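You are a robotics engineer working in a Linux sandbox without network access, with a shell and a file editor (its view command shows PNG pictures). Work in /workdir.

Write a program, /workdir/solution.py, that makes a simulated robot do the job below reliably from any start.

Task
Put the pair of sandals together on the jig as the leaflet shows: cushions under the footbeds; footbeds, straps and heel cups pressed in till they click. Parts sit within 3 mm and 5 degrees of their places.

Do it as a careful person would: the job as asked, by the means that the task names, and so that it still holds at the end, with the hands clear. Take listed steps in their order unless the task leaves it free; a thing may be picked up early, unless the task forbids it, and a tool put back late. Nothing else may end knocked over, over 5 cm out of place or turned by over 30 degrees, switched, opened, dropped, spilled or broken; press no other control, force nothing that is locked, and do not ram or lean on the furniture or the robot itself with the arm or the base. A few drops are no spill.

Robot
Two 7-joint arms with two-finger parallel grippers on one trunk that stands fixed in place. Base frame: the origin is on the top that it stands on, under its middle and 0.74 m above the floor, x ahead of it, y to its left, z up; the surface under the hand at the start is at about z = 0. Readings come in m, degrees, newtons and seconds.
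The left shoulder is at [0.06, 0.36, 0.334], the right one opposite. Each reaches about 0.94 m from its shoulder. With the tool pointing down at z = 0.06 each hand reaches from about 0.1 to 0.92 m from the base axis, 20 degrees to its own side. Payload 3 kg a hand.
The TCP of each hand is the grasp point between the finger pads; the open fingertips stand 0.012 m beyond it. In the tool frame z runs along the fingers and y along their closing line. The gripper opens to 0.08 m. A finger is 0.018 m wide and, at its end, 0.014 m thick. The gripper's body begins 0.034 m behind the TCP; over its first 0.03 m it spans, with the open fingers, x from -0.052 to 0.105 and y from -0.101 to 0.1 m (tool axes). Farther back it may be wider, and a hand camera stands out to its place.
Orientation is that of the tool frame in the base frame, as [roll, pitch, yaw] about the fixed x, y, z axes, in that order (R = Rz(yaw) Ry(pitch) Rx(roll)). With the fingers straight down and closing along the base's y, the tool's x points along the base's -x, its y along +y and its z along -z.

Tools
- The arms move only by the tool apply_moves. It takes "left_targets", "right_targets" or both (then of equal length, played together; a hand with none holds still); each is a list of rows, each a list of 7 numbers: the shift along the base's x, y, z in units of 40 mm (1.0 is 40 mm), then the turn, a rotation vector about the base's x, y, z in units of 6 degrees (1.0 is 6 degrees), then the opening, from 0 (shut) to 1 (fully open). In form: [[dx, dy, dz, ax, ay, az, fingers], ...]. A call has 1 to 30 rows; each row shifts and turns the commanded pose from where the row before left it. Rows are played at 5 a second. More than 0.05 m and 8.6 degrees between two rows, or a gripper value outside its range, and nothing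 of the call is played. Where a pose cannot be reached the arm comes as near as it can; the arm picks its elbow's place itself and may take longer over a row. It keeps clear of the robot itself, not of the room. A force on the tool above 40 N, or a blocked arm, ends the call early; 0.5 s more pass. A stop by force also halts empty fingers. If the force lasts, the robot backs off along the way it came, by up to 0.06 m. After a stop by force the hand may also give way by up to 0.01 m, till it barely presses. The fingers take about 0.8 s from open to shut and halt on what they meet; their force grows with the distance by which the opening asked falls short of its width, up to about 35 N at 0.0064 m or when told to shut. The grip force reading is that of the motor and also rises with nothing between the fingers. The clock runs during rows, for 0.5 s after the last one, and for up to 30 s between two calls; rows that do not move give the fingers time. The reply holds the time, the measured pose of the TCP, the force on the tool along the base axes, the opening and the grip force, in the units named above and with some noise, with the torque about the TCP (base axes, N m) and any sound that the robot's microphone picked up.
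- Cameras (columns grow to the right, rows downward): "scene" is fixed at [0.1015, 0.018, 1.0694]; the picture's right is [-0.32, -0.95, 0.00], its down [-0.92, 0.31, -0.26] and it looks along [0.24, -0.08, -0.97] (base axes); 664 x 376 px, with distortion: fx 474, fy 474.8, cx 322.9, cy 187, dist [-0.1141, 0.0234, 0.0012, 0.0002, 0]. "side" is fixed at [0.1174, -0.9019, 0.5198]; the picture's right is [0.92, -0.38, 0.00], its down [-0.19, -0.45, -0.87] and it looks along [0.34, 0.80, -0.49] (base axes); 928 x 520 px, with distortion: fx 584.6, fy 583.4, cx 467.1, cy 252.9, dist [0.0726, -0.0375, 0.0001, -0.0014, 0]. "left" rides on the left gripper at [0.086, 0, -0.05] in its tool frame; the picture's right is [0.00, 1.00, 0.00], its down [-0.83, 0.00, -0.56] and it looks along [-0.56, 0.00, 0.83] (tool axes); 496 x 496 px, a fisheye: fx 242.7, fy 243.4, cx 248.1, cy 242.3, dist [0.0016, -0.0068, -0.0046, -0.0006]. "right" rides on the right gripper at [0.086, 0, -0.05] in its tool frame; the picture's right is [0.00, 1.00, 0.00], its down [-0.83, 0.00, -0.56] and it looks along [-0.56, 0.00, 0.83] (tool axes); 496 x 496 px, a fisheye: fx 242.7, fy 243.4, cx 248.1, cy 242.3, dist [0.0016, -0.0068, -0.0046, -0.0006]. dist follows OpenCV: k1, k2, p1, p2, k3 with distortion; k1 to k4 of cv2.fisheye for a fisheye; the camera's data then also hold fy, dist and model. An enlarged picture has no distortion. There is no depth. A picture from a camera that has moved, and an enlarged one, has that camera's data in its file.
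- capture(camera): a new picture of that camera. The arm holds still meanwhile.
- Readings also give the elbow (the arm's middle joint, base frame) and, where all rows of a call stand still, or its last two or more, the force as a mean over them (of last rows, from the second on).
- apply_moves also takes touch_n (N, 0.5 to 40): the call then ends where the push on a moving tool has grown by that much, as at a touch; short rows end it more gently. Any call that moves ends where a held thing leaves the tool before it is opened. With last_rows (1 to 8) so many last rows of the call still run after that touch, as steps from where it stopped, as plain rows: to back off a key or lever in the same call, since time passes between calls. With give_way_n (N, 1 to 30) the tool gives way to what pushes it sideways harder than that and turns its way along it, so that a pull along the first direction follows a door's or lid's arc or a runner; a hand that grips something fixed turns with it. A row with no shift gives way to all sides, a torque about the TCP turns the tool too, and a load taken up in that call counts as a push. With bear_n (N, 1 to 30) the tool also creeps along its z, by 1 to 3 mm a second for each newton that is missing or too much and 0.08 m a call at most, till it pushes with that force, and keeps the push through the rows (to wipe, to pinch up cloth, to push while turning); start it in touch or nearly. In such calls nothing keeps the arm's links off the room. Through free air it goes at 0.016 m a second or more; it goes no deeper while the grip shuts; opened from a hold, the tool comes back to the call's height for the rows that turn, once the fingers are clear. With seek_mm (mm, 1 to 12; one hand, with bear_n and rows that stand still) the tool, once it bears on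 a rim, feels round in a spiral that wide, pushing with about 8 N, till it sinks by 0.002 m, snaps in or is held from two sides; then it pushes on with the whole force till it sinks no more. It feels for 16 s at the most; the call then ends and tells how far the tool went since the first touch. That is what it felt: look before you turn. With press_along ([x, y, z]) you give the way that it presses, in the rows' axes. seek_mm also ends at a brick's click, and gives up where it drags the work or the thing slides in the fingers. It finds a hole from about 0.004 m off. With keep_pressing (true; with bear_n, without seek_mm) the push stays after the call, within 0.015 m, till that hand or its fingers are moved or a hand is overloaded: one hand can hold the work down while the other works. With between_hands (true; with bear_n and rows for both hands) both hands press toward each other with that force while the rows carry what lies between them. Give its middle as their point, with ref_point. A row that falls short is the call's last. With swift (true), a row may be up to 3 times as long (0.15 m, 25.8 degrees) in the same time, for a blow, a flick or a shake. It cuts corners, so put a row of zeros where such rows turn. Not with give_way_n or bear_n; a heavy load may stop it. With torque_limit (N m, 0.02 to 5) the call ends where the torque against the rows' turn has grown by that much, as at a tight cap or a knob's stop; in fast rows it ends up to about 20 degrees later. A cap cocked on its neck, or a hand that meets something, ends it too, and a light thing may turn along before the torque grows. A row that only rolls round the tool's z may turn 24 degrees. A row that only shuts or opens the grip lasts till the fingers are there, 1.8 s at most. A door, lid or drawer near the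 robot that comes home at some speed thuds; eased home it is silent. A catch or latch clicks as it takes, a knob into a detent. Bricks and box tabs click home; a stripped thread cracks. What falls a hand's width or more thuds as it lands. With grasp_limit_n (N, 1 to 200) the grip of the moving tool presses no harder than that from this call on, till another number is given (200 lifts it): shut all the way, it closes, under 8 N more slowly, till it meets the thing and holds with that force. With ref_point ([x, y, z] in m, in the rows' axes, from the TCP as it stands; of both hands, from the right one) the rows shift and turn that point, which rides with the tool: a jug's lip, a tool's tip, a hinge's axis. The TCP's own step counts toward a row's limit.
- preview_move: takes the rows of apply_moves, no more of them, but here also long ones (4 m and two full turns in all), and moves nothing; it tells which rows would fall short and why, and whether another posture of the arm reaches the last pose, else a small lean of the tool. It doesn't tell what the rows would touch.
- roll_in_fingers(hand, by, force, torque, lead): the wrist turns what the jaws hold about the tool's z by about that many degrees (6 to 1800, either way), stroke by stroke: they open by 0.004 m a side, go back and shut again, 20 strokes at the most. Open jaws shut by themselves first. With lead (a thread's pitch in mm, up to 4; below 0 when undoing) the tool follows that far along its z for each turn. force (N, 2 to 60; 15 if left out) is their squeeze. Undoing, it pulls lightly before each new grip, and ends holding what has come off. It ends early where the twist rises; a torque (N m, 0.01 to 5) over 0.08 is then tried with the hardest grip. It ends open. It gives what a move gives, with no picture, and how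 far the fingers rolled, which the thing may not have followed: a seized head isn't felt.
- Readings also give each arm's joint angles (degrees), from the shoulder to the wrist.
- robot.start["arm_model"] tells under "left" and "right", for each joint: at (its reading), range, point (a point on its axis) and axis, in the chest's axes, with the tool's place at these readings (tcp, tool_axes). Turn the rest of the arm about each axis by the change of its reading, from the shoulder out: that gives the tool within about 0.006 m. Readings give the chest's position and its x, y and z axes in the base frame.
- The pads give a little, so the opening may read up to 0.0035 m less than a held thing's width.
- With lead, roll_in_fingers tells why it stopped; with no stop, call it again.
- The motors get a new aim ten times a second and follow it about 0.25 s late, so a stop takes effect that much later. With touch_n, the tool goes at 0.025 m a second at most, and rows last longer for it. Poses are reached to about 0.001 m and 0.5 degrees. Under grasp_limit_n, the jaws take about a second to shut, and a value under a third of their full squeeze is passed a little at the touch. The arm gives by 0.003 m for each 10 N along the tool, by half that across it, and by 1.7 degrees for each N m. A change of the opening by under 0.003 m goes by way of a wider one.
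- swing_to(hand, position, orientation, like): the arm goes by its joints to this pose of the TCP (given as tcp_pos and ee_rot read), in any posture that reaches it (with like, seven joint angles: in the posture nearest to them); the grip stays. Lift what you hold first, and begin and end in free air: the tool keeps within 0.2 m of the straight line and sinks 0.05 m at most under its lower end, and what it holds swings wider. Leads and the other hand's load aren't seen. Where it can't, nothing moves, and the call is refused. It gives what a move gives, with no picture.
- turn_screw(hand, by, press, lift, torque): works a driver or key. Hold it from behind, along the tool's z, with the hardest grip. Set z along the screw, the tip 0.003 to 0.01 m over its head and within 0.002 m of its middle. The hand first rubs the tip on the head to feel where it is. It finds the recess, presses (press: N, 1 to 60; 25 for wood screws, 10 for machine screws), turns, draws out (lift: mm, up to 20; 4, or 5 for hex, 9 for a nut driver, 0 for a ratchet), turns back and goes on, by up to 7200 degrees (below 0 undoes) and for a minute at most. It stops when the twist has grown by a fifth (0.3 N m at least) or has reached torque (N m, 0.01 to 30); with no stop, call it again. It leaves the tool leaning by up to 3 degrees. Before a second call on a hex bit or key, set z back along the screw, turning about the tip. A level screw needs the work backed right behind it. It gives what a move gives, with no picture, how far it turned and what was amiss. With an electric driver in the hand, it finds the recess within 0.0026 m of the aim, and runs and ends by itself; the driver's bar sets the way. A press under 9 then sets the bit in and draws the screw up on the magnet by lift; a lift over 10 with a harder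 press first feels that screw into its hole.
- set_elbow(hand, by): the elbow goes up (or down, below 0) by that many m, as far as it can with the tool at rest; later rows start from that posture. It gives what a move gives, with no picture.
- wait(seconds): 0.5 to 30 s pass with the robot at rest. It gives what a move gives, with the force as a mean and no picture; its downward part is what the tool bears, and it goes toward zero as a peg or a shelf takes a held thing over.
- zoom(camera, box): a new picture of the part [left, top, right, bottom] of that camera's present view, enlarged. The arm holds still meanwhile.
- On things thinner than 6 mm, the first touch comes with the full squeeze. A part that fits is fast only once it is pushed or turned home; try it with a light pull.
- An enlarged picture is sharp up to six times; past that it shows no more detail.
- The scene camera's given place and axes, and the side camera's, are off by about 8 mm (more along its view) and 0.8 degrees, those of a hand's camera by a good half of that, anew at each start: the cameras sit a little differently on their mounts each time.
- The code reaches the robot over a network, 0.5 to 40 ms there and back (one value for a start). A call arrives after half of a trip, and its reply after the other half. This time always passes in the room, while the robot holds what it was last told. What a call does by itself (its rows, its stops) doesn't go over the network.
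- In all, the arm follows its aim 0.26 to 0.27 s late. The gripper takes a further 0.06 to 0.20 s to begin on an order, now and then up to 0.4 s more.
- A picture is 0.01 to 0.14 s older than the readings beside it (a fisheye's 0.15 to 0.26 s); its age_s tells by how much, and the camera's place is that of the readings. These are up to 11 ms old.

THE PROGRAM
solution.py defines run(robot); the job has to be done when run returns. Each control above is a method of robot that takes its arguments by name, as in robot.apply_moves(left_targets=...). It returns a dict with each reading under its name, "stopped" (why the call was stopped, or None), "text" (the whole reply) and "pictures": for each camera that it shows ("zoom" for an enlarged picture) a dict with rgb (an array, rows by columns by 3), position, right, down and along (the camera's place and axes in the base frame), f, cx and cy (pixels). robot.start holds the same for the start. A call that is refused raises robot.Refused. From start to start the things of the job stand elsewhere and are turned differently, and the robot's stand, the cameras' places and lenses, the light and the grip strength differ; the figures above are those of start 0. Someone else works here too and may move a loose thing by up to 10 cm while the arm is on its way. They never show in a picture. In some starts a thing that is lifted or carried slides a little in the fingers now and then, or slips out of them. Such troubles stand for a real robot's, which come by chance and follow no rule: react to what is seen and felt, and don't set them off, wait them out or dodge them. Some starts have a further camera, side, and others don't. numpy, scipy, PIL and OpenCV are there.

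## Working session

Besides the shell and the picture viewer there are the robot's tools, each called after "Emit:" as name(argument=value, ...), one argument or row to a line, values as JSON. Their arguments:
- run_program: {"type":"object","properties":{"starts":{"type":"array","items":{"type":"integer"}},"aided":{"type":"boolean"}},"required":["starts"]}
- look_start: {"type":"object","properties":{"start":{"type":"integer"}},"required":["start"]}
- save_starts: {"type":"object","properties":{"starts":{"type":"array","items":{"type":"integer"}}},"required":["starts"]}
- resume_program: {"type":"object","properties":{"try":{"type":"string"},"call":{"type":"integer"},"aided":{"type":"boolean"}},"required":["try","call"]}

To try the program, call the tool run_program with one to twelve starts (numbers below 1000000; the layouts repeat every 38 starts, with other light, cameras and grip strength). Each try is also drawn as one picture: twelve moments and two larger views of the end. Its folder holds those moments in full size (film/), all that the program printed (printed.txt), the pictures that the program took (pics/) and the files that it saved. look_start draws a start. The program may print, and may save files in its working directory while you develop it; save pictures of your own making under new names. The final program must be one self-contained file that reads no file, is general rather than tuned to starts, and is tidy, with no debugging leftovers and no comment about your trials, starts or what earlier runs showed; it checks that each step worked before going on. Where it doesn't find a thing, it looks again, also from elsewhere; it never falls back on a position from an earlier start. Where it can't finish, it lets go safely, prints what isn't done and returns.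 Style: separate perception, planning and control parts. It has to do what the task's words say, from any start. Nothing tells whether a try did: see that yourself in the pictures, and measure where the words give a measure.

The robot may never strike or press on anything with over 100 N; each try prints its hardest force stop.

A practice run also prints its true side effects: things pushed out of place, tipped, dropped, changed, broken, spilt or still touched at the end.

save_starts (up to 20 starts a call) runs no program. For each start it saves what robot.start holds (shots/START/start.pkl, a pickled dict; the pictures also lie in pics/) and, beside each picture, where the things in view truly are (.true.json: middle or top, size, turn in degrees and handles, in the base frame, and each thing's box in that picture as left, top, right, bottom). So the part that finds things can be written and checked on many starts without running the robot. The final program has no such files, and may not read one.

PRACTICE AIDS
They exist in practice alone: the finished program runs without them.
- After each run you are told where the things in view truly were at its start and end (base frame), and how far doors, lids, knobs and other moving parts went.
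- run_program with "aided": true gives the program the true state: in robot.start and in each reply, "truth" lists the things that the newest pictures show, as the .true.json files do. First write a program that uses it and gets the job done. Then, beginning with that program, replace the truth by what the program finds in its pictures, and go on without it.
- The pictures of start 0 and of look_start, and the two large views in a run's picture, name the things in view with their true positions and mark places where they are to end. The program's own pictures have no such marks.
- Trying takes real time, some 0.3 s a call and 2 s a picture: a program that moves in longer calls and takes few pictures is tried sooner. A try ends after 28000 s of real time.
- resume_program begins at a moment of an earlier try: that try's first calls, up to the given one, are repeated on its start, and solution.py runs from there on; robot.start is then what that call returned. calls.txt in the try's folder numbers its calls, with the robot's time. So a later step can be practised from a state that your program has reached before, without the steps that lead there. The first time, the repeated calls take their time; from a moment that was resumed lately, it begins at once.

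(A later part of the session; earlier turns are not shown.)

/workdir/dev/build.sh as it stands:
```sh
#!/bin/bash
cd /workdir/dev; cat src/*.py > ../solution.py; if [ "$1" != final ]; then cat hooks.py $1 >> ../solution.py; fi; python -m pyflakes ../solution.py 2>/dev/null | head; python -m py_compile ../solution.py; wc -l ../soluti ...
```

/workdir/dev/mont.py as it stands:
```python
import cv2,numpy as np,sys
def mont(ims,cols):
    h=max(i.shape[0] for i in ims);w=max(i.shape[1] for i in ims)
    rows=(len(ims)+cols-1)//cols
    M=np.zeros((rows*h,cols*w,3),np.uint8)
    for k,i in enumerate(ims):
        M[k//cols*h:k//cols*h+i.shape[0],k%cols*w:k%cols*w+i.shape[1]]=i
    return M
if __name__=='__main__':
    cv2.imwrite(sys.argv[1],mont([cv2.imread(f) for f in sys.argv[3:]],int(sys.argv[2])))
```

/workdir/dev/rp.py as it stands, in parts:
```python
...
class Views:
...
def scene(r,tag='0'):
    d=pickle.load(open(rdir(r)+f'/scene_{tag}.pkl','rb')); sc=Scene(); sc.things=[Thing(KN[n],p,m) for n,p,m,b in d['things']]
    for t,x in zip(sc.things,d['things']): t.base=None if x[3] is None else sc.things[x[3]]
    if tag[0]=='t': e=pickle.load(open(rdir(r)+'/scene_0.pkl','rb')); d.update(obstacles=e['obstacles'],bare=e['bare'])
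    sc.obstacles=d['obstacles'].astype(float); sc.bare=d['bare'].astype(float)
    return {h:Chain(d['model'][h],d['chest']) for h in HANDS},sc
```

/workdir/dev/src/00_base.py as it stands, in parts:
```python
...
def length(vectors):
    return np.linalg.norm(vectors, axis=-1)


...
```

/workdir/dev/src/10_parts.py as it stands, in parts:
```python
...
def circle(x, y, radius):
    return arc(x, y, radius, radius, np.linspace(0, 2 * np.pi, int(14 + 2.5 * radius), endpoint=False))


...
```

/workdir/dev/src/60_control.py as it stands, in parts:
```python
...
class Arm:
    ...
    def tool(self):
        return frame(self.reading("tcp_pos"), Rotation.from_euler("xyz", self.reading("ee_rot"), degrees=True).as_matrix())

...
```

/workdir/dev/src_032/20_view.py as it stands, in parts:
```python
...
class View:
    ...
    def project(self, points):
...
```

```bash
cd /workdir; grep -h -B9 -A12 "726.4 SETBACK" runs/037_start27/dev.txt | cut -c1-170;  grep -h -B7 "861.7 SETBACK" runs/032_start2/dev.txt | cut -c1-170 | head -6; grep -h -B7 "387.6 SETBACK" runs/032_start36/dev.txt | cut -c1-170 | head -6
```

```text
  713.5 pick right heel cup at [0.35 0.38 0.03] lean 0 hold [-6  0 29] w52 tilt 0 cost 2.7 lift 0.053
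  717.8     swing   [0.3611, 0.3802, 0.0903] F [-0.7, 0.1, 0.6] op 0.0678   [66. 70.  4. 43. -5. 68. 50.]
  718.8     apply 1x [0. 0. 0.] f62  [0.3612, 0.3802, 0.0904] F [-0.1, -0.1, 0.4] op 0.0618   
  719.8   #15 track heel cup e0.79 c0.99 s1.00 d [-0.1  0.4 -0.3  0.   0.   0.1]  
  720.9     apply 1x [0. 0. 0.] f66  [0.3612, 0.3802, 0.0904] F [-0.3, 0.0, 0.0] op 0.0659   
  722.9     apply 7x [  0.3   0.6 -33.8] f66 {'touch_n': 6} [0.3612, 0.3808, 0.0567] F [0.4, -0.3, -0.1] op 0.0659   
  723.9   #16 track heel cup e0.78 c0.99 s1.00 d [ 0.2  0.2 -0.2  0.   0.  -0. ]  
  725.4     apply 5x [  0.4   0.3 -20.4] f66 {'touch_n': 6} [0.3619, 0.3831, 0.0482] F [1.1, 0.7, 0.8] op 0.066 row 5 (right hand): TOUCH  
  726.4     apply 2x [ 0.   0.  42.2] f66  [0.3623, 0.3817, 0.0893] F [-0.6, 0.3, -0.4] op 0.0659   
  726.4 SETBACK in pick : the hand met something on its way down [66. 71.  4. 41. -5. 69. 50.]
  726.4 pick right heel cup at [0.35 0.38 0.03] lean 0 hold [-6  0 29] w52 tilt 0 cost 6.5 lift 0.053
  732.6     swing   [0.3615, 0.381, 0.0896] F [-0.1, -0.8, 0.1] op 0.0659   [  66.   70.    4.   42.   -4.   68. -130.]
  733.9     apply 1x [0. 0. 0.] f62  [0.3615, 0.381, 0.0895] F [-0.2, 0.0, 0.1] op 0.0618   
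  734.9   #17 track heel cup e0.83 c0.94 s1.00 d [ 0.2 -0.4 -0.   0.   0.  -0.2]  
  737.0     apply 7x [  0.3  -0.3 -33.1] f62 {'touch_n': 6} [0.3616, 0.3806, 0.0577] F [-0.1, -0.5, -0.1] op 0.0618   
  738.0   #18 track heel cup e0.81 c0.94 s1.00 d [ 0.2 -0.2 -0.   0.   0.   0.1]  
  739.7     apply 5x [  0.4  -0.  -21.4] f62 {'touch_n': 6} [0.3614, 0.3816, 0.0352] F [0.2, -0.1, 0.0] op 0.0618   
  740.4     apply 1x [ 0.6 -1.   1.2] f62 {'touch_n': 8} [0.3619, 0.3805, 0.0363] F [-0.8, -0.4, -0.2] op 0.0618   
  742.1     apply 1x [0. 0. 0.] f0  [0.3619, 0.3806, 0.0362] F [-0.6, -0.1, -0.7] op 0.0515   
  743.2     apply 3x [ 0.   0.  53.3] f0  [0.3619, 0.3809, 0.0895] F [-0.1, 0.3, -1.4] op 0.0515   
  744.2   #19 measure_load heel cup e0.74 c0.96 s0.98 d [-0.2  0.   0.3  0.   0.2  0.1]  
  744.2 insert 
  854.0     swing   [0.4615, -0.3985, 0.1538] F [-0.9, 0.1, -0.9] op 0.0154   [ 24.   3. -38. 144.  32.  54.  34.]
  856.6     swing   [0.3347, -0.2428, 0.1284] F [-0.3, -0.7, -0.1] op 0.0154   [ 12.  -5.  24. 159. -32.  54. -29.]
  857.6   #108 measure_load toe strap e0.81 c0.86 s0.94 d [-0.3  0.   0.3  0.1 -0.1 -0.7] TRUE-err [-0.9 -0.9 -3.4] yaw -0.8 tilt 0.3/7 
  857.6   #109 track right sole e0.91 c0.89 s0.67 d [ 0.4  0.3  0.2 -0.   0.   0.1] TRUE-err [-0.3 -0.4 -0. ] yaw -0.0 tilt 0.1/0 
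  858.6     apply 1x [ 0.5  0.7 -2.1] f0  [0.3348, -0.2425, 0.1262] F [-0.1, 0.5, 0.8] op 0.0154   
  860.7     apply 7x [  0.8  -0.5 -33.5] f0 {'touch_n': 6} [0.3363, -0.2436, 0.0963] F [0.0, 0.7, 0.9] op 0.0154 row 7 (right hand): TOUCH  
  379.3     swing   [0.4491, -0.0514, 0.145] F [-0.4, 0.4, 0.0] op 0.0505   [  8.  20.  36. 132.  -4.  20. -90.]
  381.0     swing   [0.3791, -0.0105, 0.079] F [-0.3, -0.4, 0.2] op 0.0505   [   9.   26.   36.  132.   -8.   37. -129.]
  382.0   #45 track ball cushion e0.90 c0.92 s1.00 d [-0.2  0.3  0.1  0.   0.   0. ] TRUE-err [-0.1  0.2 -0.1] yaw -0.0 tilt 0.0/0 
  384.5     apply 9x [ -0.2   0.6 -41.2] f50 {'touch_n': 6} [0.3801, -0.0091, 0.0373] F [0.7, -0.1, 0.1] op 0.0505   
  385.5   #46 track ball cushion e0.91 c0.93 s1.00 d [-0.2  0.1 -0.   0.   0.   0. ] TRUE-err [-0.3  0.3 -0.1] yaw -0.0 tilt 0.0/0 
  386.7     apply 4x [ -1.3  -0.5 -19.7] f50 {'touch_n': 6} [0.3792, -0.0092, 0.0314] F [-0.5, 0.6, 0.1] op 0.0505 row 3 (left hand): TOUCH  
```

```bash
cd /workdir/dev; timeout 100 python3 - <<'E'
from rp import *
ims=[]
for r,t,r0 in (('037_start27',719.8,'032_start27'),('032_start36',382.0,'032_start36')):
    V=Views(r); ch,sc=scene(r0,'0')
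    for i in range(1,len(V)+1):
        if abs(V.D[i-1]['time']-t)<.3 and V[i].rgb.shape[0]==496:
            v=V[i]; im=v.rgb[...,::-1].copy(); im=cv2.resize(im,None,fx=1.6,fy=1.6)
            P=sc.obstacles[length(sc.obstacles-v.tool[:3,3])<.25][::6]
            for u in v.project(P)*1.6: cv2.circle(im,tuple(map(int,u)),1,(0,0,255),-1)
            ims.append(im)
cv2.imwrite('/workdir/pics/m1.png',np.hstack(ims))
E
```

```text
(no output)
```

View /workdir/pics/m1.png

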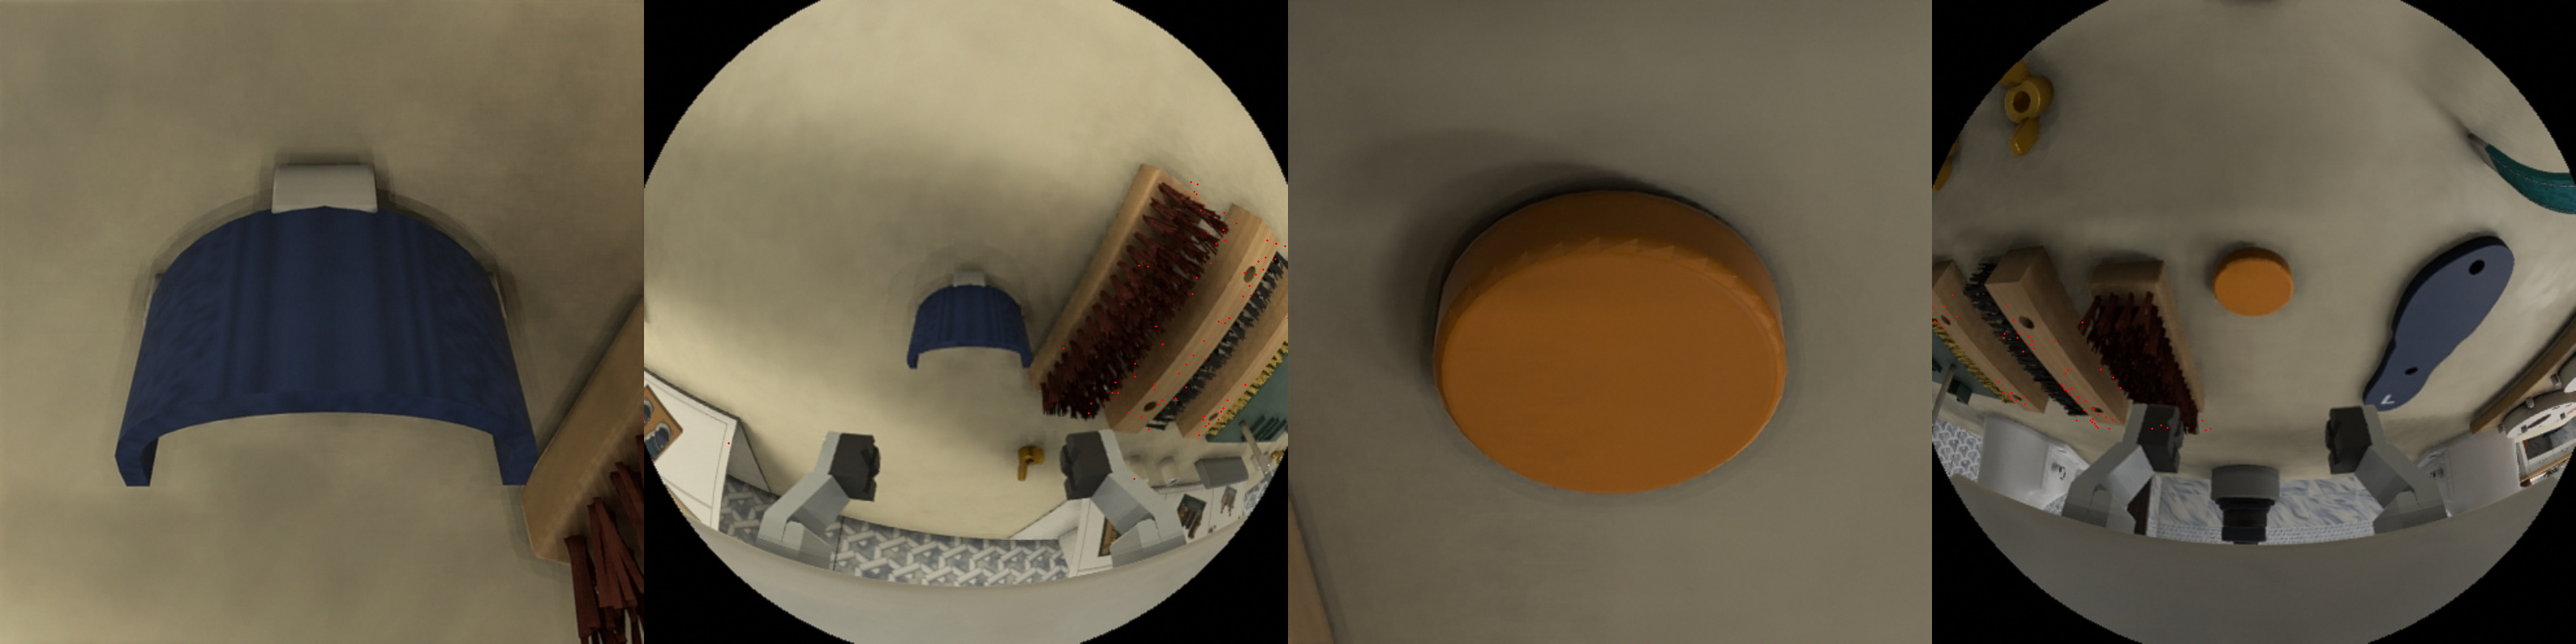

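```bash
cd /workdir/dev; ./build.sh
```

```text
2350 ../solution.py
```

Emit:
run_program(
  starts=[74,38,39,41,42,43,47,48,49,50,51,52],
  aided=true,
)

```text
start 74: the program ran to its end; ended at 1082 s after 844 calls; force stops 2, the hardest at 40 N; side effects: none; picture: runs/038_start74/film.png
truly, at the start (base frame, m): sandal jig middle [0.27, -0.391, 0.016], turned -1.0 degrees; left sandal sole middle [0.339, -0.21, 0.014], turned 2.0 degrees; heel cushion middle [0.094, -0.206, 0.005], turned -82.0 degrees; ball cushion middle [0.159, -0.049, 0.005], turned -106.0 degrees; right sandal sole middle [0.325, -0.568, 0.014], turned 0.0 degrees; heel cushion middle [0.498, -0.723, 0.005], turned 54.0 degrees; ball cushion middle [0.59, -0.649, 0.005], turned -172.0 degrees; left footbed middle [0.326, -0.118, 0.004], turned 0.0 degrees; toe strap middle [0.53, -0.011, 0.022], turned -96.0 degrees; instep strap middle [0.475, -0.112, 0.028], turned 55.0 degrees; ankle strap middle [0.494, -0.318, 0.032], turned -38.0 degrees; heel cup middle [0.432, -0.316, 0.026], turned -163.0 degrees; right footbed middle [0.136, -0.675, 0.004], turned 14.0 degrees; toe strap middle [0.474, -0.613, 0.022], turned 120.0 degrees; instep strap middle [0.18, -0.551, 0.028], turned 113.0 degrees; ankle strap middle [0.442, -0.479, 0.032], turned 26.0 degrees
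truly, at the end (base frame, m): sandal jig middle [0.27, -0.391, 0.016], turned -1.0 degrees; left sandal sole middle [0.214, -0.382, 0.035], turned 89.0 degrees; heel cushion middle [0.214, -0.44, 0.036], turned -84.0 degrees; ball cushion middle [0.215, -0.343, 0.036], turned -75.0 degrees; right sandal sole middle [0.326, -0.384, 0.035], turned 89.0 degrees; heel cushion middle [0.325, -0.442, 0.036], turned 112.0 degrees; ball cushion middle [0.327, -0.345, 0.036], turned -72.0 degrees; left footbed middle [0.32, -0.112, 0.004], turned -60.0 degrees; toe strap middle [0.53, -0.011, 0.022], turned -96.0 degrees; instep strap middle [0.483, -0.108, 0.028], turned 83.0 degrees; ankle strap middle [0.494, -0.318, 0.032], turned -38.0 degrees; heel cup middle [0.432, -0.316, 0.026], turned -163.0 degrees; right footbed middle [0.136, -0.675, 0.004], turned 14.0 degrees; toe strap middle [0.474, -0.613, 0.022], turned 120.0 degrees; instep strap middle [0.18, -0.551, 0.028], turned 113.0 degrees; ankle strap middle [0.442, -0.479, 0.032], turned 26.0 degrees
Trying again: the ball cushion doesn't sit right.
Trying again: the left footbed isn't between the fingers as it should be.
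Trying again: the left footbed isn't between the fingers as it should be.
Trying again: the left footbed isn't between the fingers as it should be.
Trying again: the left footbed isn't between the fingers as it should be.
Trying again: the left footbed isn't between the fingers as it should be.
Giving up: the left footbed couldn't be put in.
Not done: the left sandal lacks its footbed; the right sandal lacks its footbed; the left sandal lacks its toe strap; the right sandal lacks its toe strap; the left sandal lacks its instep strap; the right sandal lacks its instep strap; the left sandal lacks its ankle strap; the right sandal lacks its ankle strap; the left sandal lacks its heel cup; the right sandal lacks its heel cup.

start 38: the program ran to its end; ended at 744 s after 700 calls; force stops 0; side effects: none; picture: runs/038_start38/film.png
truly, at the start (base frame, m): sandal jig middle [0.335, -0.09, 0.016], turned -90.0 degrees; left sandal sole middle [0.351, 0.092, 0.014], turned -1.0 degrees; heel cushion middle [0.515, 0.325, 0.005], turned -83.0 degrees; ball cushion middle [0.605, 0.22, 0.005], turned -118.0 degrees; right sandal sole middle [0.325, -0.268, 0.014], turned 0.0 degrees; heel cushion middle [0.161, -0.178, 0.005], turned 100.0 degrees; ball cushion middle [0.262, -0.463, 0.005], turned 172.0 degrees; left footbed middle [0.334, 0.223, 0.004], turned 5.0 degrees; toe strap middle [0.19, 0.181, 0.022], turned -132.0 degrees; instep strap middle [0.508, 0.158, 0.028], turned 178.0 degrees; ankle strap middle [0.499, -0.057, 0.032], turned 4.0 degrees; heel cup middle [0.448, 0.303, 0.026], turned 69.0 degrees; right footbed middle [0.267, -0.384, 0.004], turned 6.0 degrees; toe strap middle [0.44, -0.452, 0.022], turned 104.0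 degrees; instep strap middle [0.541, -0.412, 0.028], turned -115.0 degrees; ankle strap middle [0.497, -0.129, 0.032], turned -19.0 degrees
truly, at the end (base frame, m): sandal jig middle [0.335, -0.09, 0.016], turned -90.0 degrees; left sandal sole middle [0.343, -0.035, 0.035], turned 0.0 degrees; heel cushion middle [0.285, -0.035, 0.036], turned -141.0 degrees; ball cushion middle [0.383, -0.035, 0.036], turned 138.0 degrees; right sandal sole middle [0.345, -0.145, 0.035], turned -1.0 degrees; ball cushion middle [0.385, -0.146, 0.036], turned -98.0 degrees; left footbed middle [0.344, -0.035, 0.045], turned 0.0 degrees; toe strap middle [0.385, -0.035, 0.052], turned 180.0 degrees; instep strap middle [0.343, -0.035, 0.058], turned 180.0 degrees; ankle strap middle [0.303, -0.035, 0.062], turned 0.0 degrees; heel cup middle [0.265, -0.035, 0.056], turned 0.0 degrees; right footbed middle [0.345, -0.145, 0.045], turned -1.0 degrees; toe strap middle [0.387, -0.146, 0.052], turned 179.0 degrees; instep strap middle [0.345, -0.145, 0.058], turned -1.0 degrees; ankle strap middle [0.305, -0.144, 0.062], turned -1.0 degrees; heel cup middle [0.267, -0.144, 0.056], turned -1.0 degrees
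Both sandals are together.

start 39: the program ran to its end; ended at 1390 s after 1181 calls; force stops 0; side effects: none; picture: runs/038_start39/film.png
truly, at the start (base frame, m): sandal jig middle [0.335, -0.39, 0.016], turned -90.0 degrees; left sandal sole middle [0.333, -0.214, 0.014], turned -1.0 degrees; heel cushion middle [0.258, -0.055, 0.005], turned -15.0 degrees; ball cushion middle [0.503, -0.05, 0.005], turned -38.0 degrees; right sandal sole middle [0.285, -0.575, 0.014], turned 5.0 degrees; heel cushion middle [0.354, -0.762, 0.005], turned -133.0 degrees; ball cushion middle [0.141, -0.672, 0.005], turned -12.0 degrees; left footbed middle [0.335, -0.122, 0.004], turned 0.0 degrees; toe strap middle [0.501, 0.013, 0.022], turned -101.0 degrees; instep strap middle [0.426, -0.061, 0.028], turned 92.0 degrees; ankle strap middle [0.489, -0.296, 0.032], turned 13.0 degrees; heel cup middle [0.517, -0.12, 0.026], turned 24.0 degrees; right footbed middle [0.465, -0.708, 0.004], turned 95.0 degrees; toe strap middle [0.278, -0.738, 0.022], turned 1.0 degrees; instep strap middle [0.495, -0.566, 0.028], turned -11.0 degrees; ankle strap middle [0.437, -0.56, 0.032], turned 8.0 degrees
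truly, at the end (base frame, m): sandal jig middle [0.335, -0.39, 0.016], turned -90.0 degrees; left sandal sole middle [0.326, -0.014, 0.038], turned 120.0 degrees; heel cushion middle [0.355, -0.064, 0.025], turned 12.0 degrees; ball cushion middle [0.307, 0.018, 0.049], turned -9.0 degrees; right sandal sole middle [0.342, -0.445, 0.035], turned 0.0 degrees; heel cushion middle [0.283, -0.446, 0.036], turned -44.0 degrees; ball cushion middle [0.381, -0.445, 0.036], turned -162.0 degrees; left footbed middle [0.326, -0.017, 0.048], turned 121.0 degrees; toe strap middle [0.306, 0.016, 0.064], turned -60.0 degrees; instep strap middle [0.326, -0.021, 0.06], turned 120.0 degrees; ankle strap middle [0.36, -0.134, 0.026], turned -50.0 degrees; heel cup middle [0.517, -0.12, 0.026], turned 24.0 degrees; right footbed middle [0.342, -0.445, 0.045], turned 1.0 degrees; toe strap middle [0.384, -0.445, 0.052], turned 0.0 degrees; instep strap middle [0.342, -0.446, 0.058], turned 1.0 degrees; ankle strap middle [0.301, -0.33, 0.053], turned -1.0 degrees
Trying again: the ankle strap doesn't sit right.
Trying again: the ankle strap doesn't go into its place.
Trying again: the ankle strap can't be put in as it sits in the fingers.
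Trying again: the hand met something on its way down.
Trying again: the hand met something on its way down.
Trying again: the hand met something on its way down.
Trying again: the hand met something on its way down.
Trying again: the ankle strap doesn't go into its place.
Trying again: the hand met something on its way down.
Trying again: the ankle strap doesn't go into its place.
Trying again: the ankle strap doesn't go into its place.
Trying again: the ankle strap doesn't go into its place.
Trying again: the ankle strap doesn't go into its place.
Trying again: the ankle strap doesn't go into its place.
Giving up: the ankle strap couldn't be put in.
Not done: the left sandal lacks its ankle strap; the right sandal lacks its ankle strap; the left sandal lacks its heel cup; the right sandal lacks its heel cup.

start 41: the program ran to its end; ended at 730 s after 671 calls; force stops 0; side effects: none; picture: runs/038_start41/film.png
truly, at the start (base frame, m): sandal jig middle [0.335, 0.01, 0.016], turned -90.0 degrees; left sandal sole middle [0.326, 0.188, 0.014], turned -2.0 degrees; heel cushion middle [0.56, 0.335, 0.005], turned 90.0 degrees; ball cushion middle [0.06, 0.145, 0.005], turned -5.0 degrees; right sandal sole middle [0.322, -0.161, 0.014], turned 1.0 degrees; heel cushion middle [0.473, -0.363, 0.005], turned 51.0 degrees; ball cushion middle [0.413, -0.353, 0.005], turned 71.0 degrees; left footbed middle [0.326, 0.282, 0.004], turned 0.0 degrees; toe strap middle [0.142, 0.212, 0.022], turned -26.0 degrees; instep strap middle [0.345, 0.366, 0.028], turned -44.0 degrees; ankle strap middle [0.491, 0.129, 0.032], turned 7.0 degrees; heel cup middle [0.498, 0.372, 0.026], turned -79.0 degrees; right footbed middle [0.389, -0.267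, 0.004], turned 1.0 degrees; toe strap middle [0.557, -0.242, 0.022], turned 74.0 degrees; instep strap middle [0.483, -0.095, 0.028], turned 174.0 degrees; ankle strap middle [0.495, 0.006, 0.032], turned 15.0 degrees
truly, at the end (base frame, m): sandal jig middle [0.335, 0.01, 0.016], turned -90.0 degrees; left sandal sole middle [0.343, 0.065, 0.035], turned 1.0 degrees; heel cushion middle [0.286, 0.064, 0.036], turned 89.0 degrees; ball cushion middle [0.384, 0.066, 0.036], turned -35.0 degrees; right sandal sole middle [0.342, -0.045, 0.035], turned 1.0 degrees; heel cushion middle [0.284, -0.047, 0.036], turned 142.0 degrees; ball cushion middle [0.383, -0.044, 0.036], turned 133.0 degrees; left footbed middle [0.344, 0.065, 0.045], turned 1.0 degrees; toe strap middle [0.385, 0.066, 0.052], turned 1.0 degrees; instep strap middle [0.343, 0.065, 0.058], turned 1.0 degrees; ankle strap middle [0.304, 0.065, 0.062], turned 1.0 degrees; heel cup middle [0.266, 0.064, 0.056], turned 1.0 degrees; right footbed middle [0.343, -0.045, 0.045], turned 1.0 degrees; toe strap middle [0.385, -0.045, 0.052], turned -179.0 degrees; instep strap middle [0.343, -0.046, 0.058], turned -179.0 degrees; ankle strap middle [0.303, -0.046, 0.062], turned 1.0 degrees
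Both sandals are together.

start 42: the program ran to its end; ended at 891 s after 761 calls; force stops 1, the hardest at 42 N; side effects: none; picture: runs/038_start42/film.png
truly, at the start (base frame, m): sandal jig middle [0.285, -0.19, 0.016], turned -90.0 degrees; left sandal sole middle [0.262, -0.009, 0.014], turned -1.0 degrees; heel cushion middle [0.399, -0.046, 0.005], turned -12.0 degrees; ball cushion middle [0.318, 0.183, 0.005], turned -67.0 degrees; right sandal sole middle [0.235, -0.37, 0.014], turned -2.0 degrees; heel cushion middle [0.45, -0.431, 0.005], turned -179.0 degrees; ball cushion middle [0.11, -0.55, 0.005], turned -26.0 degrees; left footbed middle [0.142, 0.134, 0.004], turned 172.0 degrees; toe strap middle [0.398, 0.149, 0.022], turned -143.0 degrees; instep strap middle [0.442, 0.015, 0.028], turned -3.0 degrees; ankle strap middle [0.438, -0.139, 0.032], turned -3.0 degrees; heel cup middle [0.492, 0.114, 0.026], turned 127.0 degrees; right footbed middle [0.257, -0.506, 0.004], turned -5.0 degrees; toe strap middle [0.423, -0.52, 0.022], turned 97.0 degrees; instep strap middle [0.571, -0.551, 0.028], turned 128.0 degrees; ankle strap middle [0.434, -0.264, 0.032], turned 7.0 degrees
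truly, at the end (base frame, m): sandal jig middle [0.285, -0.19, 0.016], turned -90.0 degrees; left sandal sole middle [0.293, -0.135, 0.035], turned -1.0 degrees; heel cushion middle [0.235, -0.134, 0.036], turned -104.0 degrees; ball cushion middle [0.333, -0.135, 0.036], turned -101.0 degrees; right sandal sole middle [0.293, -0.246, 0.035], turned 0.0 degrees; heel cushion middle [0.236, -0.247, 0.036], turned 31.0 degrees; ball cushion middle [0.334, -0.247, 0.036], turned 171.0 degrees; left footbed middle [0.293, -0.135, 0.045], turned -1.0 degrees; toe strap middle [0.335, -0.135, 0.052], turned 180.0 degrees; instep strap middle [0.293, -0.135, 0.058], turned 0.0 degrees; ankle strap middle [0.253, -0.134, 0.062], turned 0.0 degrees; heel cup middle [0.215, -0.134, 0.056], turned -1.0 degrees; right footbed middle [0.294, -0.246, 0.045], turned 0.0 degrees; toe strap middle [0.335, -0.246, 0.052], turned -180.0 degrees; instep strap middle [0.293, -0.246, 0.058], turned 0.0 degrees; ankle strap middle [0.253, -0.246, 0.062], turned 0.0 degrees
Trying again: the right sole slipped out of the fingers.
Trying again: the ball cushion slipped out of the fingers.
Both sandals are together.

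start 43: the program ran to its end; ended at 739 s after 685 calls; force stops 0; side effects: none; picture: runs/038_start43/film.png
truly, at the start (base frame, m): sandal jig middle [0.335, -0.49, 0.016], turned -90.0 degrees; left sandal sole middle [0.271, -0.318, 0.014], turned -3.0 degrees; heel cushion middle [0.2, -0.23, 0.005], turned -15.0 degrees; ball cushion middle [0.466, -0.114, 0.005], turned 155.0 degrees; right sandal sole middle [0.078, -0.539, 0.014], turned -7.0 degrees; heel cushion middle [0.047, -0.764, 0.005], turned -123.0 degrees; ball cushion middle [0.192, -0.746, 0.005], turned 92.0 degrees; left footbed middle [0.343, -0.214, 0.004], turned -2.0 degrees; toe strap middle [0.533, -0.269, 0.022], turned 18.0 degrees; instep strap middle [0.466, -0.311, 0.028], turned -73.0 degrees; ankle strap middle [0.486, -0.455, 0.032], turned -12.0 degrees; heel cup middle [0.554, -0.177, 0.026], turned 134.0 degrees; right footbed middle [0.323, -0.804, 0.004], turned 9.0 degrees; toe strap middle [0.469, -0.805, 0.022], turned 170.0 degrees; instep strap middle [0.61, -0.827, 0.028], turned 20.0 degrees; ankle strap middle [0.48, -0.657, 0.032], turned 13.0 degrees
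truly, at the end (base frame, m): sandal jig middle [0.335, -0.49, 0.016], turned -90.0 degrees; left sandal sole middle [0.342, -0.433, 0.035], turned 1.0 degrees; heel cushion middle [0.284, -0.434, 0.036], turned -16.0 degrees; ball cushion middle [0.382, -0.432, 0.036], turned 21.0 degrees; right sandal sole middle [0.342, -0.546, 0.035], turned 0.0 degrees; heel cushion middle [0.285, -0.547, 0.036], turned 26.0 degrees; ball cushion middle [0.383, -0.547, 0.036], turned 122.0 degrees; left footbed middle [0.343, -0.433, 0.045], turned 1.0 degrees; toe strap middle [0.384, -0.432, 0.052], turned 1.0 degrees; instep strap middle [0.342, -0.433, 0.058], turned -180.0 degrees; ankle strap middle [0.302, -0.433, 0.062], turned 1.0 degrees; heel cup middle [0.265, -0.434, 0.056], turned 1.0 degrees; right footbed middle [0.343, -0.546, 0.045], turned 0.0 degrees; toe strap middle [0.384, -0.546, 0.052], turned 180.0 degrees; instep strap middle [0.342, -0.546, 0.058], turned 0.0 degrees; ankle strap middle [0.302, -0.546, 0.062], turned 0.0 degrees
Both sandals are together.

start 47: the program ran to its end; ended at 927 s after 805 calls; force stops 0; side effects: none; picture: runs/038_start47/film.png
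truly, at the start (base frame, m): sandal jig middle [0.335, -0.29, 0.016], turned -90.0 degrees; left sandal sole middle [0.325, -0.112, 0.014], turned 0.0 degrees; heel cushion middle [0.435, 0.129, 0.005], turned -171.0 degrees; ball cushion middle [0.408, 0.054, 0.005], turned 56.0 degrees; right sandal sole middle [0.32, -0.464, 0.014], turned 4.0 degrees; heel cushion middle [0.156, -0.479, 0.005], turned -59.0 degrees; ball cushion middle [0.137, -0.684, 0.005], turned -149.0 degrees; left footbed middle [0.35, -0.021, 0.004], turned 0.0 degrees; toe strap middle [0.523, 0.025, 0.022], turned -49.0 degrees; instep strap middle [0.475, -0.1, 0.028], turned 130.0 degrees; ankle strap middle [0.482, -0.178, 0.032], turned -7.0 degrees; heel cup middle [0.321, 0.081, 0.026], turned 161.0 degrees; right footbed middle [0.353, -0.618, 0.004], turned 77.0 degrees; toe strap middle [0.499, -0.523, 0.022], turned -98.0 degrees; instep strap middle [0.597, -0.523, 0.028], turned 45.0 degrees; ankle strap middle [0.493, -0.301, 0.032], turned 12.0 degrees
truly, at the end (base frame, m): sandal jig middle [0.335, -0.29, 0.016], turned -90.0 degrees; left sandal sole middle [0.344, -0.234, 0.035], turned -1.0 degrees; heel cushion middle [0.286, -0.232, 0.036], turned 123.0 degrees; ball cushion middle [0.383, -0.235, 0.036], turned 39.0 degrees; right sandal sole middle [0.344, -0.345, 0.035], turned 0.0 degrees; heel cushion middle [0.287, -0.345, 0.036], turned 62.0 degrees; ball cushion middle [0.385, -0.346, 0.036], turned 31.0 degrees; left footbed middle [0.344, -0.234, 0.045], turned 0.0 degrees; toe strap middle [0.386, -0.234, 0.052], turned -1.0 degrees; instep strap middle [0.344, -0.234, 0.058], turned 179.0 degrees; ankle strap middle [0.304, -0.233, 0.062],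 turned -1.0 degrees; heel cup middle [0.266, -0.233, 0.056], turned -1.0 degrees; right footbed middle [0.345, -0.345, 0.045], turned 0.0 degrees; toe strap middle [0.386, -0.345, 0.052], turned 180.0 degrees; instep strap middle [0.344, -0.345, 0.058], turned 180.0 degrees; ankle strap middle [0.304, -0.345, 0.062], turned 0.0 degrees
Trying again: the heel cushion doesn't sit right.
Trying again: the heel cushion isn't between the fingers as it should be.
Trying again: the toe strap doesn't sit right.
Trying again: the ankle strap can't be put in as it sits in the fingers.
Both sandals are together.

start 48: the program ran to its end; ended at 943 s after 747 calls; force stops 0; side effects: none; picture: runs/038_start48/film.png
truly, at the start (base frame, m): sandal jig middle [0.335, -0.14, 0.016], turned -90.0 degrees; left sandal sole middle [0.331, 0.035, 0.014], turned -5.0 degrees; heel cushion middle [0.163, -0.004, 0.005], turned -149.0 degrees; ball cushion middle [0.381, 0.213, 0.005], turned -29.0 degrees; right sandal sole middle [0.24, -0.307, 0.014], turned 0.0 degrees; heel cushion middle [0.311, -0.523, 0.005], turned 25.0 degrees; ball cushion middle [0.39, -0.475, 0.005], turned -159.0 degrees; left footbed middle [0.323, 0.135, 0.004], turned 1.0 degrees; toe strap middle [0.447, 0.235, 0.022], turned -151.0 degrees; instep strap middle [0.514, 0.225, 0.028], turned -44.0 degrees; ankle strap middle [0.501, -0.12, 0.032], turned 7.0 degrees; heel cup middle [0.475, 0.109, 0.026], turned -18.0 degrees; right footbed middle [0.256, -0.408, 0.004], turned 5.0 degrees; toe strap middle [0.478, -0.325, 0.022], turned -42.0 degrees; instep strap middle [0.481, -0.497, 0.028], turned -153.0 degrees; ankle strap middle [0.393, -0.324, 0.032],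 turned 1.0 degrees
truly, at the end (base frame, m): sandal jig middle [0.335, -0.14, 0.016], turned -90.0 degrees; left sandal sole middle [0.343, -0.084, 0.035], turned 0.0 degrees; heel cushion middle [0.285, -0.083, 0.036], turned -91.0 degrees; ball cushion middle [0.382, -0.084, 0.036], turned -31.0 degrees; right sandal sole middle [0.343, -0.195, 0.035], turned 0.0 degrees; heel cushion middle [0.285, -0.195, 0.036], turned 170.0 degrees; ball cushion middle [0.383, -0.194, 0.036], turned -111.0 degrees; left footbed middle [0.343, -0.084, 0.045], turned 0.0 degrees; toe strap middle [0.385, -0.083, 0.052], turned -180.0 degrees; instep strap middle [0.343, -0.083, 0.058], turned 0.0 degrees; ankle strap middle [0.303, -0.084, 0.062], turned 0.0 degrees; heel cup middle [0.265, -0.084, 0.056], turned 0.0 degrees; right footbed middle [0.343, -0.195, 0.045], turned 0.0 degrees; toe strap middle [0.385, -0.195, 0.052], turned 0.0 degrees; instep strap middle [0.343, -0.195, 0.058], turned -180.0 degrees; ankle strap middle [0.303, -0.195, 0.062], turned 0.0 degrees
Trying again: the left sole slipped out of the fingers.
Trying again: the right sole slipped out of the fingers.
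Both sandals are together.

start 49: the program ran to its end; ended at 802 s after 764 calls; force stops 0; side effects: none; picture: runs/038_start49/film.png
truly, at the start (base frame, m): sandal jig middle [0.335, -0.14, 0.016], turned -90.0 degrees; left sandal sole middle [0.313, 0.03, 0.014], turned 1.0 degrees; heel cushion middle [0.31, 0.234, 0.005], turned 11.0 degrees; ball cushion middle [0.432, 0.254, 0.005], turned 76.0 degrees; right sandal sole middle [0.352, -0.316, 0.014], turned 4.0 degrees; heel cushion middle [0.569, -0.496, 0.005], turned 147.0 degrees; ball cushion middle [0.323, -0.517, 0.005], turned 136.0 degrees; left footbed middle [0.267, 0.148, 0.004], turned -8.0 degrees; toe strap middle [0.504, 0.166, 0.022], turned 101.0 degrees; instep strap middle [0.454, 0.082, 0.028], turned -12.0 degrees; ankle strap middle [0.495, -0.014, 0.032], turned -5.0 degrees; heel cup middle [0.414, 0.172, 0.026], turned 31.0 degrees; right footbed middle [0.328, -0.43, 0.004], turned 2.0 degrees; toe strap middle [0.129, -0.157, 0.022], turned 5.0 degrees; instep strap middle [0.588, -0.413, 0.028], turned -16.0 degrees; ankle strap middle [0.492, -0.136, 0.032], turned 27.0 degrees
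truly, at the end (base frame, m): sandal jig middle [0.335, -0.14, 0.016], turned -90.0 degrees; left sandal sole middle [0.342, -0.084, 0.035], turned 0.0 degrees; heel cushion middle [0.285, -0.085, 0.036], turned -108.0 degrees; right sandal sole middle [0.342, -0.196, 0.035], turned 0.0 degrees; heel cushion middle [0.284, -0.196, 0.036], turned -60.0 degrees; ball cushion middle [0.383, -0.196, 0.036], turned 152.0 degrees; left footbed middle [0.343, -0.084, 0.045], turned 0.0 degrees; toe strap middle [0.384, -0.084, 0.052], turned 0.0 degrees; instep strap middle [0.342, -0.084, 0.058], turned 1.0 degrees; ankle strap middle [0.302, -0.084, 0.062], turned 1.0 degrees; heel cup middle [0.265, -0.085, 0.056], turned 0.0 degrees; right footbed middle [0.343, -0.196, 0.045], turned -1.0 degrees; toe strap middle [0.384, -0.196, 0.052], turned 0.0 degrees; instep strap middle [0.342, -0.196, 0.058], turned 180.0 degrees; ankle strap middle [0.302, -0.196, 0.062], turned -1.0 degrees; heel cup middle [0.265, -0.196, 0.056], turned 0.0 degrees
Trying again: the hand met something on its way down.
Both sandals are together.

start 50: the program ran to its end; ended at 709 s after 640 calls; force stops 0; side effects: none; picture: runs/038_start50/film.png
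truly, at the start (base frame, m): sandal jig middle [0.335, 0.01, 0.016], turned -90.0 degrees; left sandal sole middle [0.315, 0.182, 0.014], turned 0.0 degrees; heel cushion middle [0.16, 0.256, 0.005], turned -21.0 degrees; ball cushion middle [0.084, 0.221, 0.005], turned 36.0 degrees; right sandal sole middle [0.328, -0.165, 0.014], turned 2.0 degrees; heel cushion middle [0.299, -0.376, 0.005], turned -70.0 degrees; ball cushion middle [0.471, -0.358, 0.005], turned 163.0 degrees; left footbed middle [0.326, 0.287, 0.004], turned 1.0 degrees; toe strap middle [0.488, 0.401, 0.022], turned -37.0 degrees; instep strap middle [0.379, 0.364, 0.028], turned 178.0 degrees; ankle strap middle [0.505, 0.133, 0.032], turned 10.0 degrees; heel cup middle [0.507, 0.294, 0.026], turned 73.0 degrees; right footbed middle [0.314, -0.287, 0.004], turned 10.0 degrees; toe strap middle [0.602, -0.27, 0.022], turned -60.0 degrees; instep strap middle [0.492, -0.152, 0.028], turned 87.0 degrees; ankle strap middle [0.494, -0.049, 0.032], turned -6.0 degrees
truly, at the end (base frame, m): sandal jig middle [0.335, 0.01, 0.016], turned -90.0 degrees; left sandal sole middle [0.342, 0.066, 0.035], turned 0.0 degrees; right sandal sole middle [0.344, -0.045, 0.035], turned 0.0 degrees; heel cushion middle [0.286, -0.045, 0.036], turned -130.0 degrees; ball cushion middle [0.384, -0.046, 0.036], turned -122.0 degrees; left footbed middle [0.343, 0.066, 0.045], turned 0.0 degrees; toe strap middle [0.384, 0.066, 0.052], turned 0.0 degrees; instep strap middle [0.342, 0.066, 0.058], turned -180.0 degrees; ankle strap middle [0.302, 0.066, 0.062], turned 0.0 degrees; heel cup middle [0.265, 0.066, 0.056], turned 0.0 degrees; right footbed middle [0.344, -0.045, 0.045], turned 0.0 degrees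; toe strap middle [0.386, -0.046, 0.052], turned 0.0 degrees; instep strap middle [0.344, -0.046, 0.058], turned 0.0 degrees; ankle strap middle [0.304, -0.045, 0.062], turned 0.0 degrees; heel cup middle [0.266, -0.045, 0.056], turned 0.0 degrees
Both sandals are together.

start 51: the program ran to its end; ended at 895 s after 861 calls; force stops 0; side effects: none; picture: runs/038_start51/film.png
truly, at the start (base frame, m): sandal jig middle [0.335, -0.09, 0.016], turned -90.0 degrees; left sandal sole middle [0.31, 0.083, 0.014], turned 1.0 degrees; heel cushion middle [0.113, 0.049, 0.005], turned 86.0 degrees; ball cushion middle [0.149, 0.236, 0.005], turned -94.0 degrees; right sandal sole middle [0.265, -0.271, 0.014], turned 0.0 degrees; heel cushion middle [0.315, -0.461, 0.005], turned -133.0 degrees; ball cushion middle [0.481, -0.279, 0.005], turned -169.0 degrees; left footbed middle [0.331, 0.192, 0.004], turned 2.0 degrees; toe strap middle [0.588, 0.288, 0.022], turned -89.0 degrees; instep strap middle [0.521, 0.278, 0.028], turned 162.0 degrees; ankle strap middle [0.484, -0.015, 0.032], turned -5.0 degrees; heel cup middle [0.475, 0.111, 0.026], turned 133.0 degrees; right footbed middle [0.258, -0.369, 0.004], turned -2.0 degrees; toe strap middle [0.572, -0.382, 0.022], turned 46.0 degrees; instep strap middle [0.402, -0.423, 0.028], turned 110.0 degrees; ankle strap middle [0.489, -0.163, 0.032], turned 18.0 degrees
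truly, at the end (base frame, m): sandal jig middle [0.335, -0.09, 0.016], turned -90.0 degrees; left sandal sole middle [0.344, -0.034, 0.035], turned 0.0 degrees; heel cushion middle [0.286, -0.034, 0.036], turned 56.0 degrees; ball cushion middle [0.384, -0.035, 0.036], turned -118.0 degrees; right sandal sole middle [0.344, -0.147, 0.035], turned 1.0 degrees; heel cushion middle [0.286, -0.148, 0.036], turned 57.0 degrees; ball cushion middle [0.383, -0.147, 0.036], turned -168.0 degrees; left footbed middle [0.345, -0.034, 0.045], turned 0.0 degrees; toe strap middle [0.386, -0.034, 0.052], turned 179.0 degrees; instep strap middle [0.344, -0.034, 0.058], turned -180.0 degrees; ankle strap middle [0.304, -0.034, 0.062], turned 0.0 degrees; heel cup middle [0.266, -0.034, 0.056], turned 0.0 degrees; right footbed middle [0.344, -0.147, 0.045], turned 1.0 degrees; toe strap middle [0.386, -0.147, 0.052], turned 1.0 degrees; instep strap middle [0.344, -0.147, 0.058], turned -180.0 degrees; ankle strap middle [0.304, -0.147, 0.062], turned 0.0 degrees
Trying again: the ball cushion can't be put in as it sits in the fingers.
Trying again: the right footbed doesn't go into its place.
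Trying again: the right footbed doesn't go into its place.
Both sandals are together.

start 52: the program ran to its end; ended at 1279 s after 982 calls; force stops 0; side effects: none; picture: runs/038_start52/film.png
truly, at the start (base frame, m): sandal jig middle [0.335, -0.39, 0.016], turned -90.0 degrees; left sandal sole middle [0.239, -0.223, 0.014], turned 0.0 degrees; heel cushion middle [0.139, -0.054, 0.005], turned -168.0 degrees; ball cushion middle [0.085, -0.198, 0.005], turned 161.0 degrees; right sandal sole middle [0.32, -0.567, 0.014], turned 3.0 degrees; heel cushion middle [0.443, -0.693, 0.005], turned 50.0 degrees; ball cushion middle [0.17, -0.695, 0.005], turned -163.0 degrees; left footbed middle [0.334, -0.092, 0.004], turned -18.0 degrees; toe strap middle [0.541, -0.034, 0.022], turned 79.0 degrees; instep strap middle [0.588, -0.104, 0.028], turned -79.0 degrees; ankle strap middle [0.5, -0.363, 0.032], turned -3.0 degrees; heel cup middle [0.387, -0.222, 0.026], turned 45.0 degrees; right footbed middle [0.314, -0.704, 0.004], turned 12.0 degrees; toe strap middle [0.485, -0.571, 0.022], turned 118.0 degrees; instep strap middle [0.601, -0.678, 0.028], turned 164.0 degrees; ankle strap middle [0.489, -0.434, 0.032], turned 16.0 degrees
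truly, at the end (base frame, m): sandal jig middle [0.334, -0.389, 0.016], turned -90.0 degrees; left sandal sole middle [0.343, -0.334, 0.035], turned 0.0 degrees; right sandal sole middle [0.343, -0.443, 0.035], turned -1.0 degrees; heel cushion middle [0.286, -0.442, 0.036], turned 78.0 degrees; ball cushion middle [0.383, -0.444, 0.036], turned -89.0 degrees; left footbed middle [0.344, -0.334, 0.045], turned 0.0 degrees; toe strap middle [0.385, -0.334, 0.052], turned 0.0 degrees; instep strap middle [0.343, -0.333, 0.058], turned 180.0 degrees; ankle strap middle [0.303, -0.333, 0.062], turned 180.0 degrees; heel cup middle [0.266, -0.333, 0.056], turned -1.0 degrees; right footbed middle [0.344, -0.443, 0.045], turned -1.0 degrees; toe strap middle [0.385, -0.444, 0.052], turned 179.0 degrees; instep strap middle [0.343, -0.443, 0.058], turned 179.0 degrees; ankle strap middle [0.303, -0.442, 0.062], turned 179.0 degrees; heel cup middle [0.266, -0.442, 0.056], turned -2.0 degrees
Trying again: the left sole slipped out of the fingers.
Trying again: the hand met something on its way down.
Trying again: the right sole isn't where it was.
Trying again: the left footbed slipped out of the fingers.
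Trying again: the ankle strap can't be put in as it sits in the fingers.
Trying again: the ankle strap doesn't sit right.
Trying again: the ankle strap doesn't go into its place.
Trying again: the ankle strap can't be put in as it sits in the fingers.
Both sandals are together.
```

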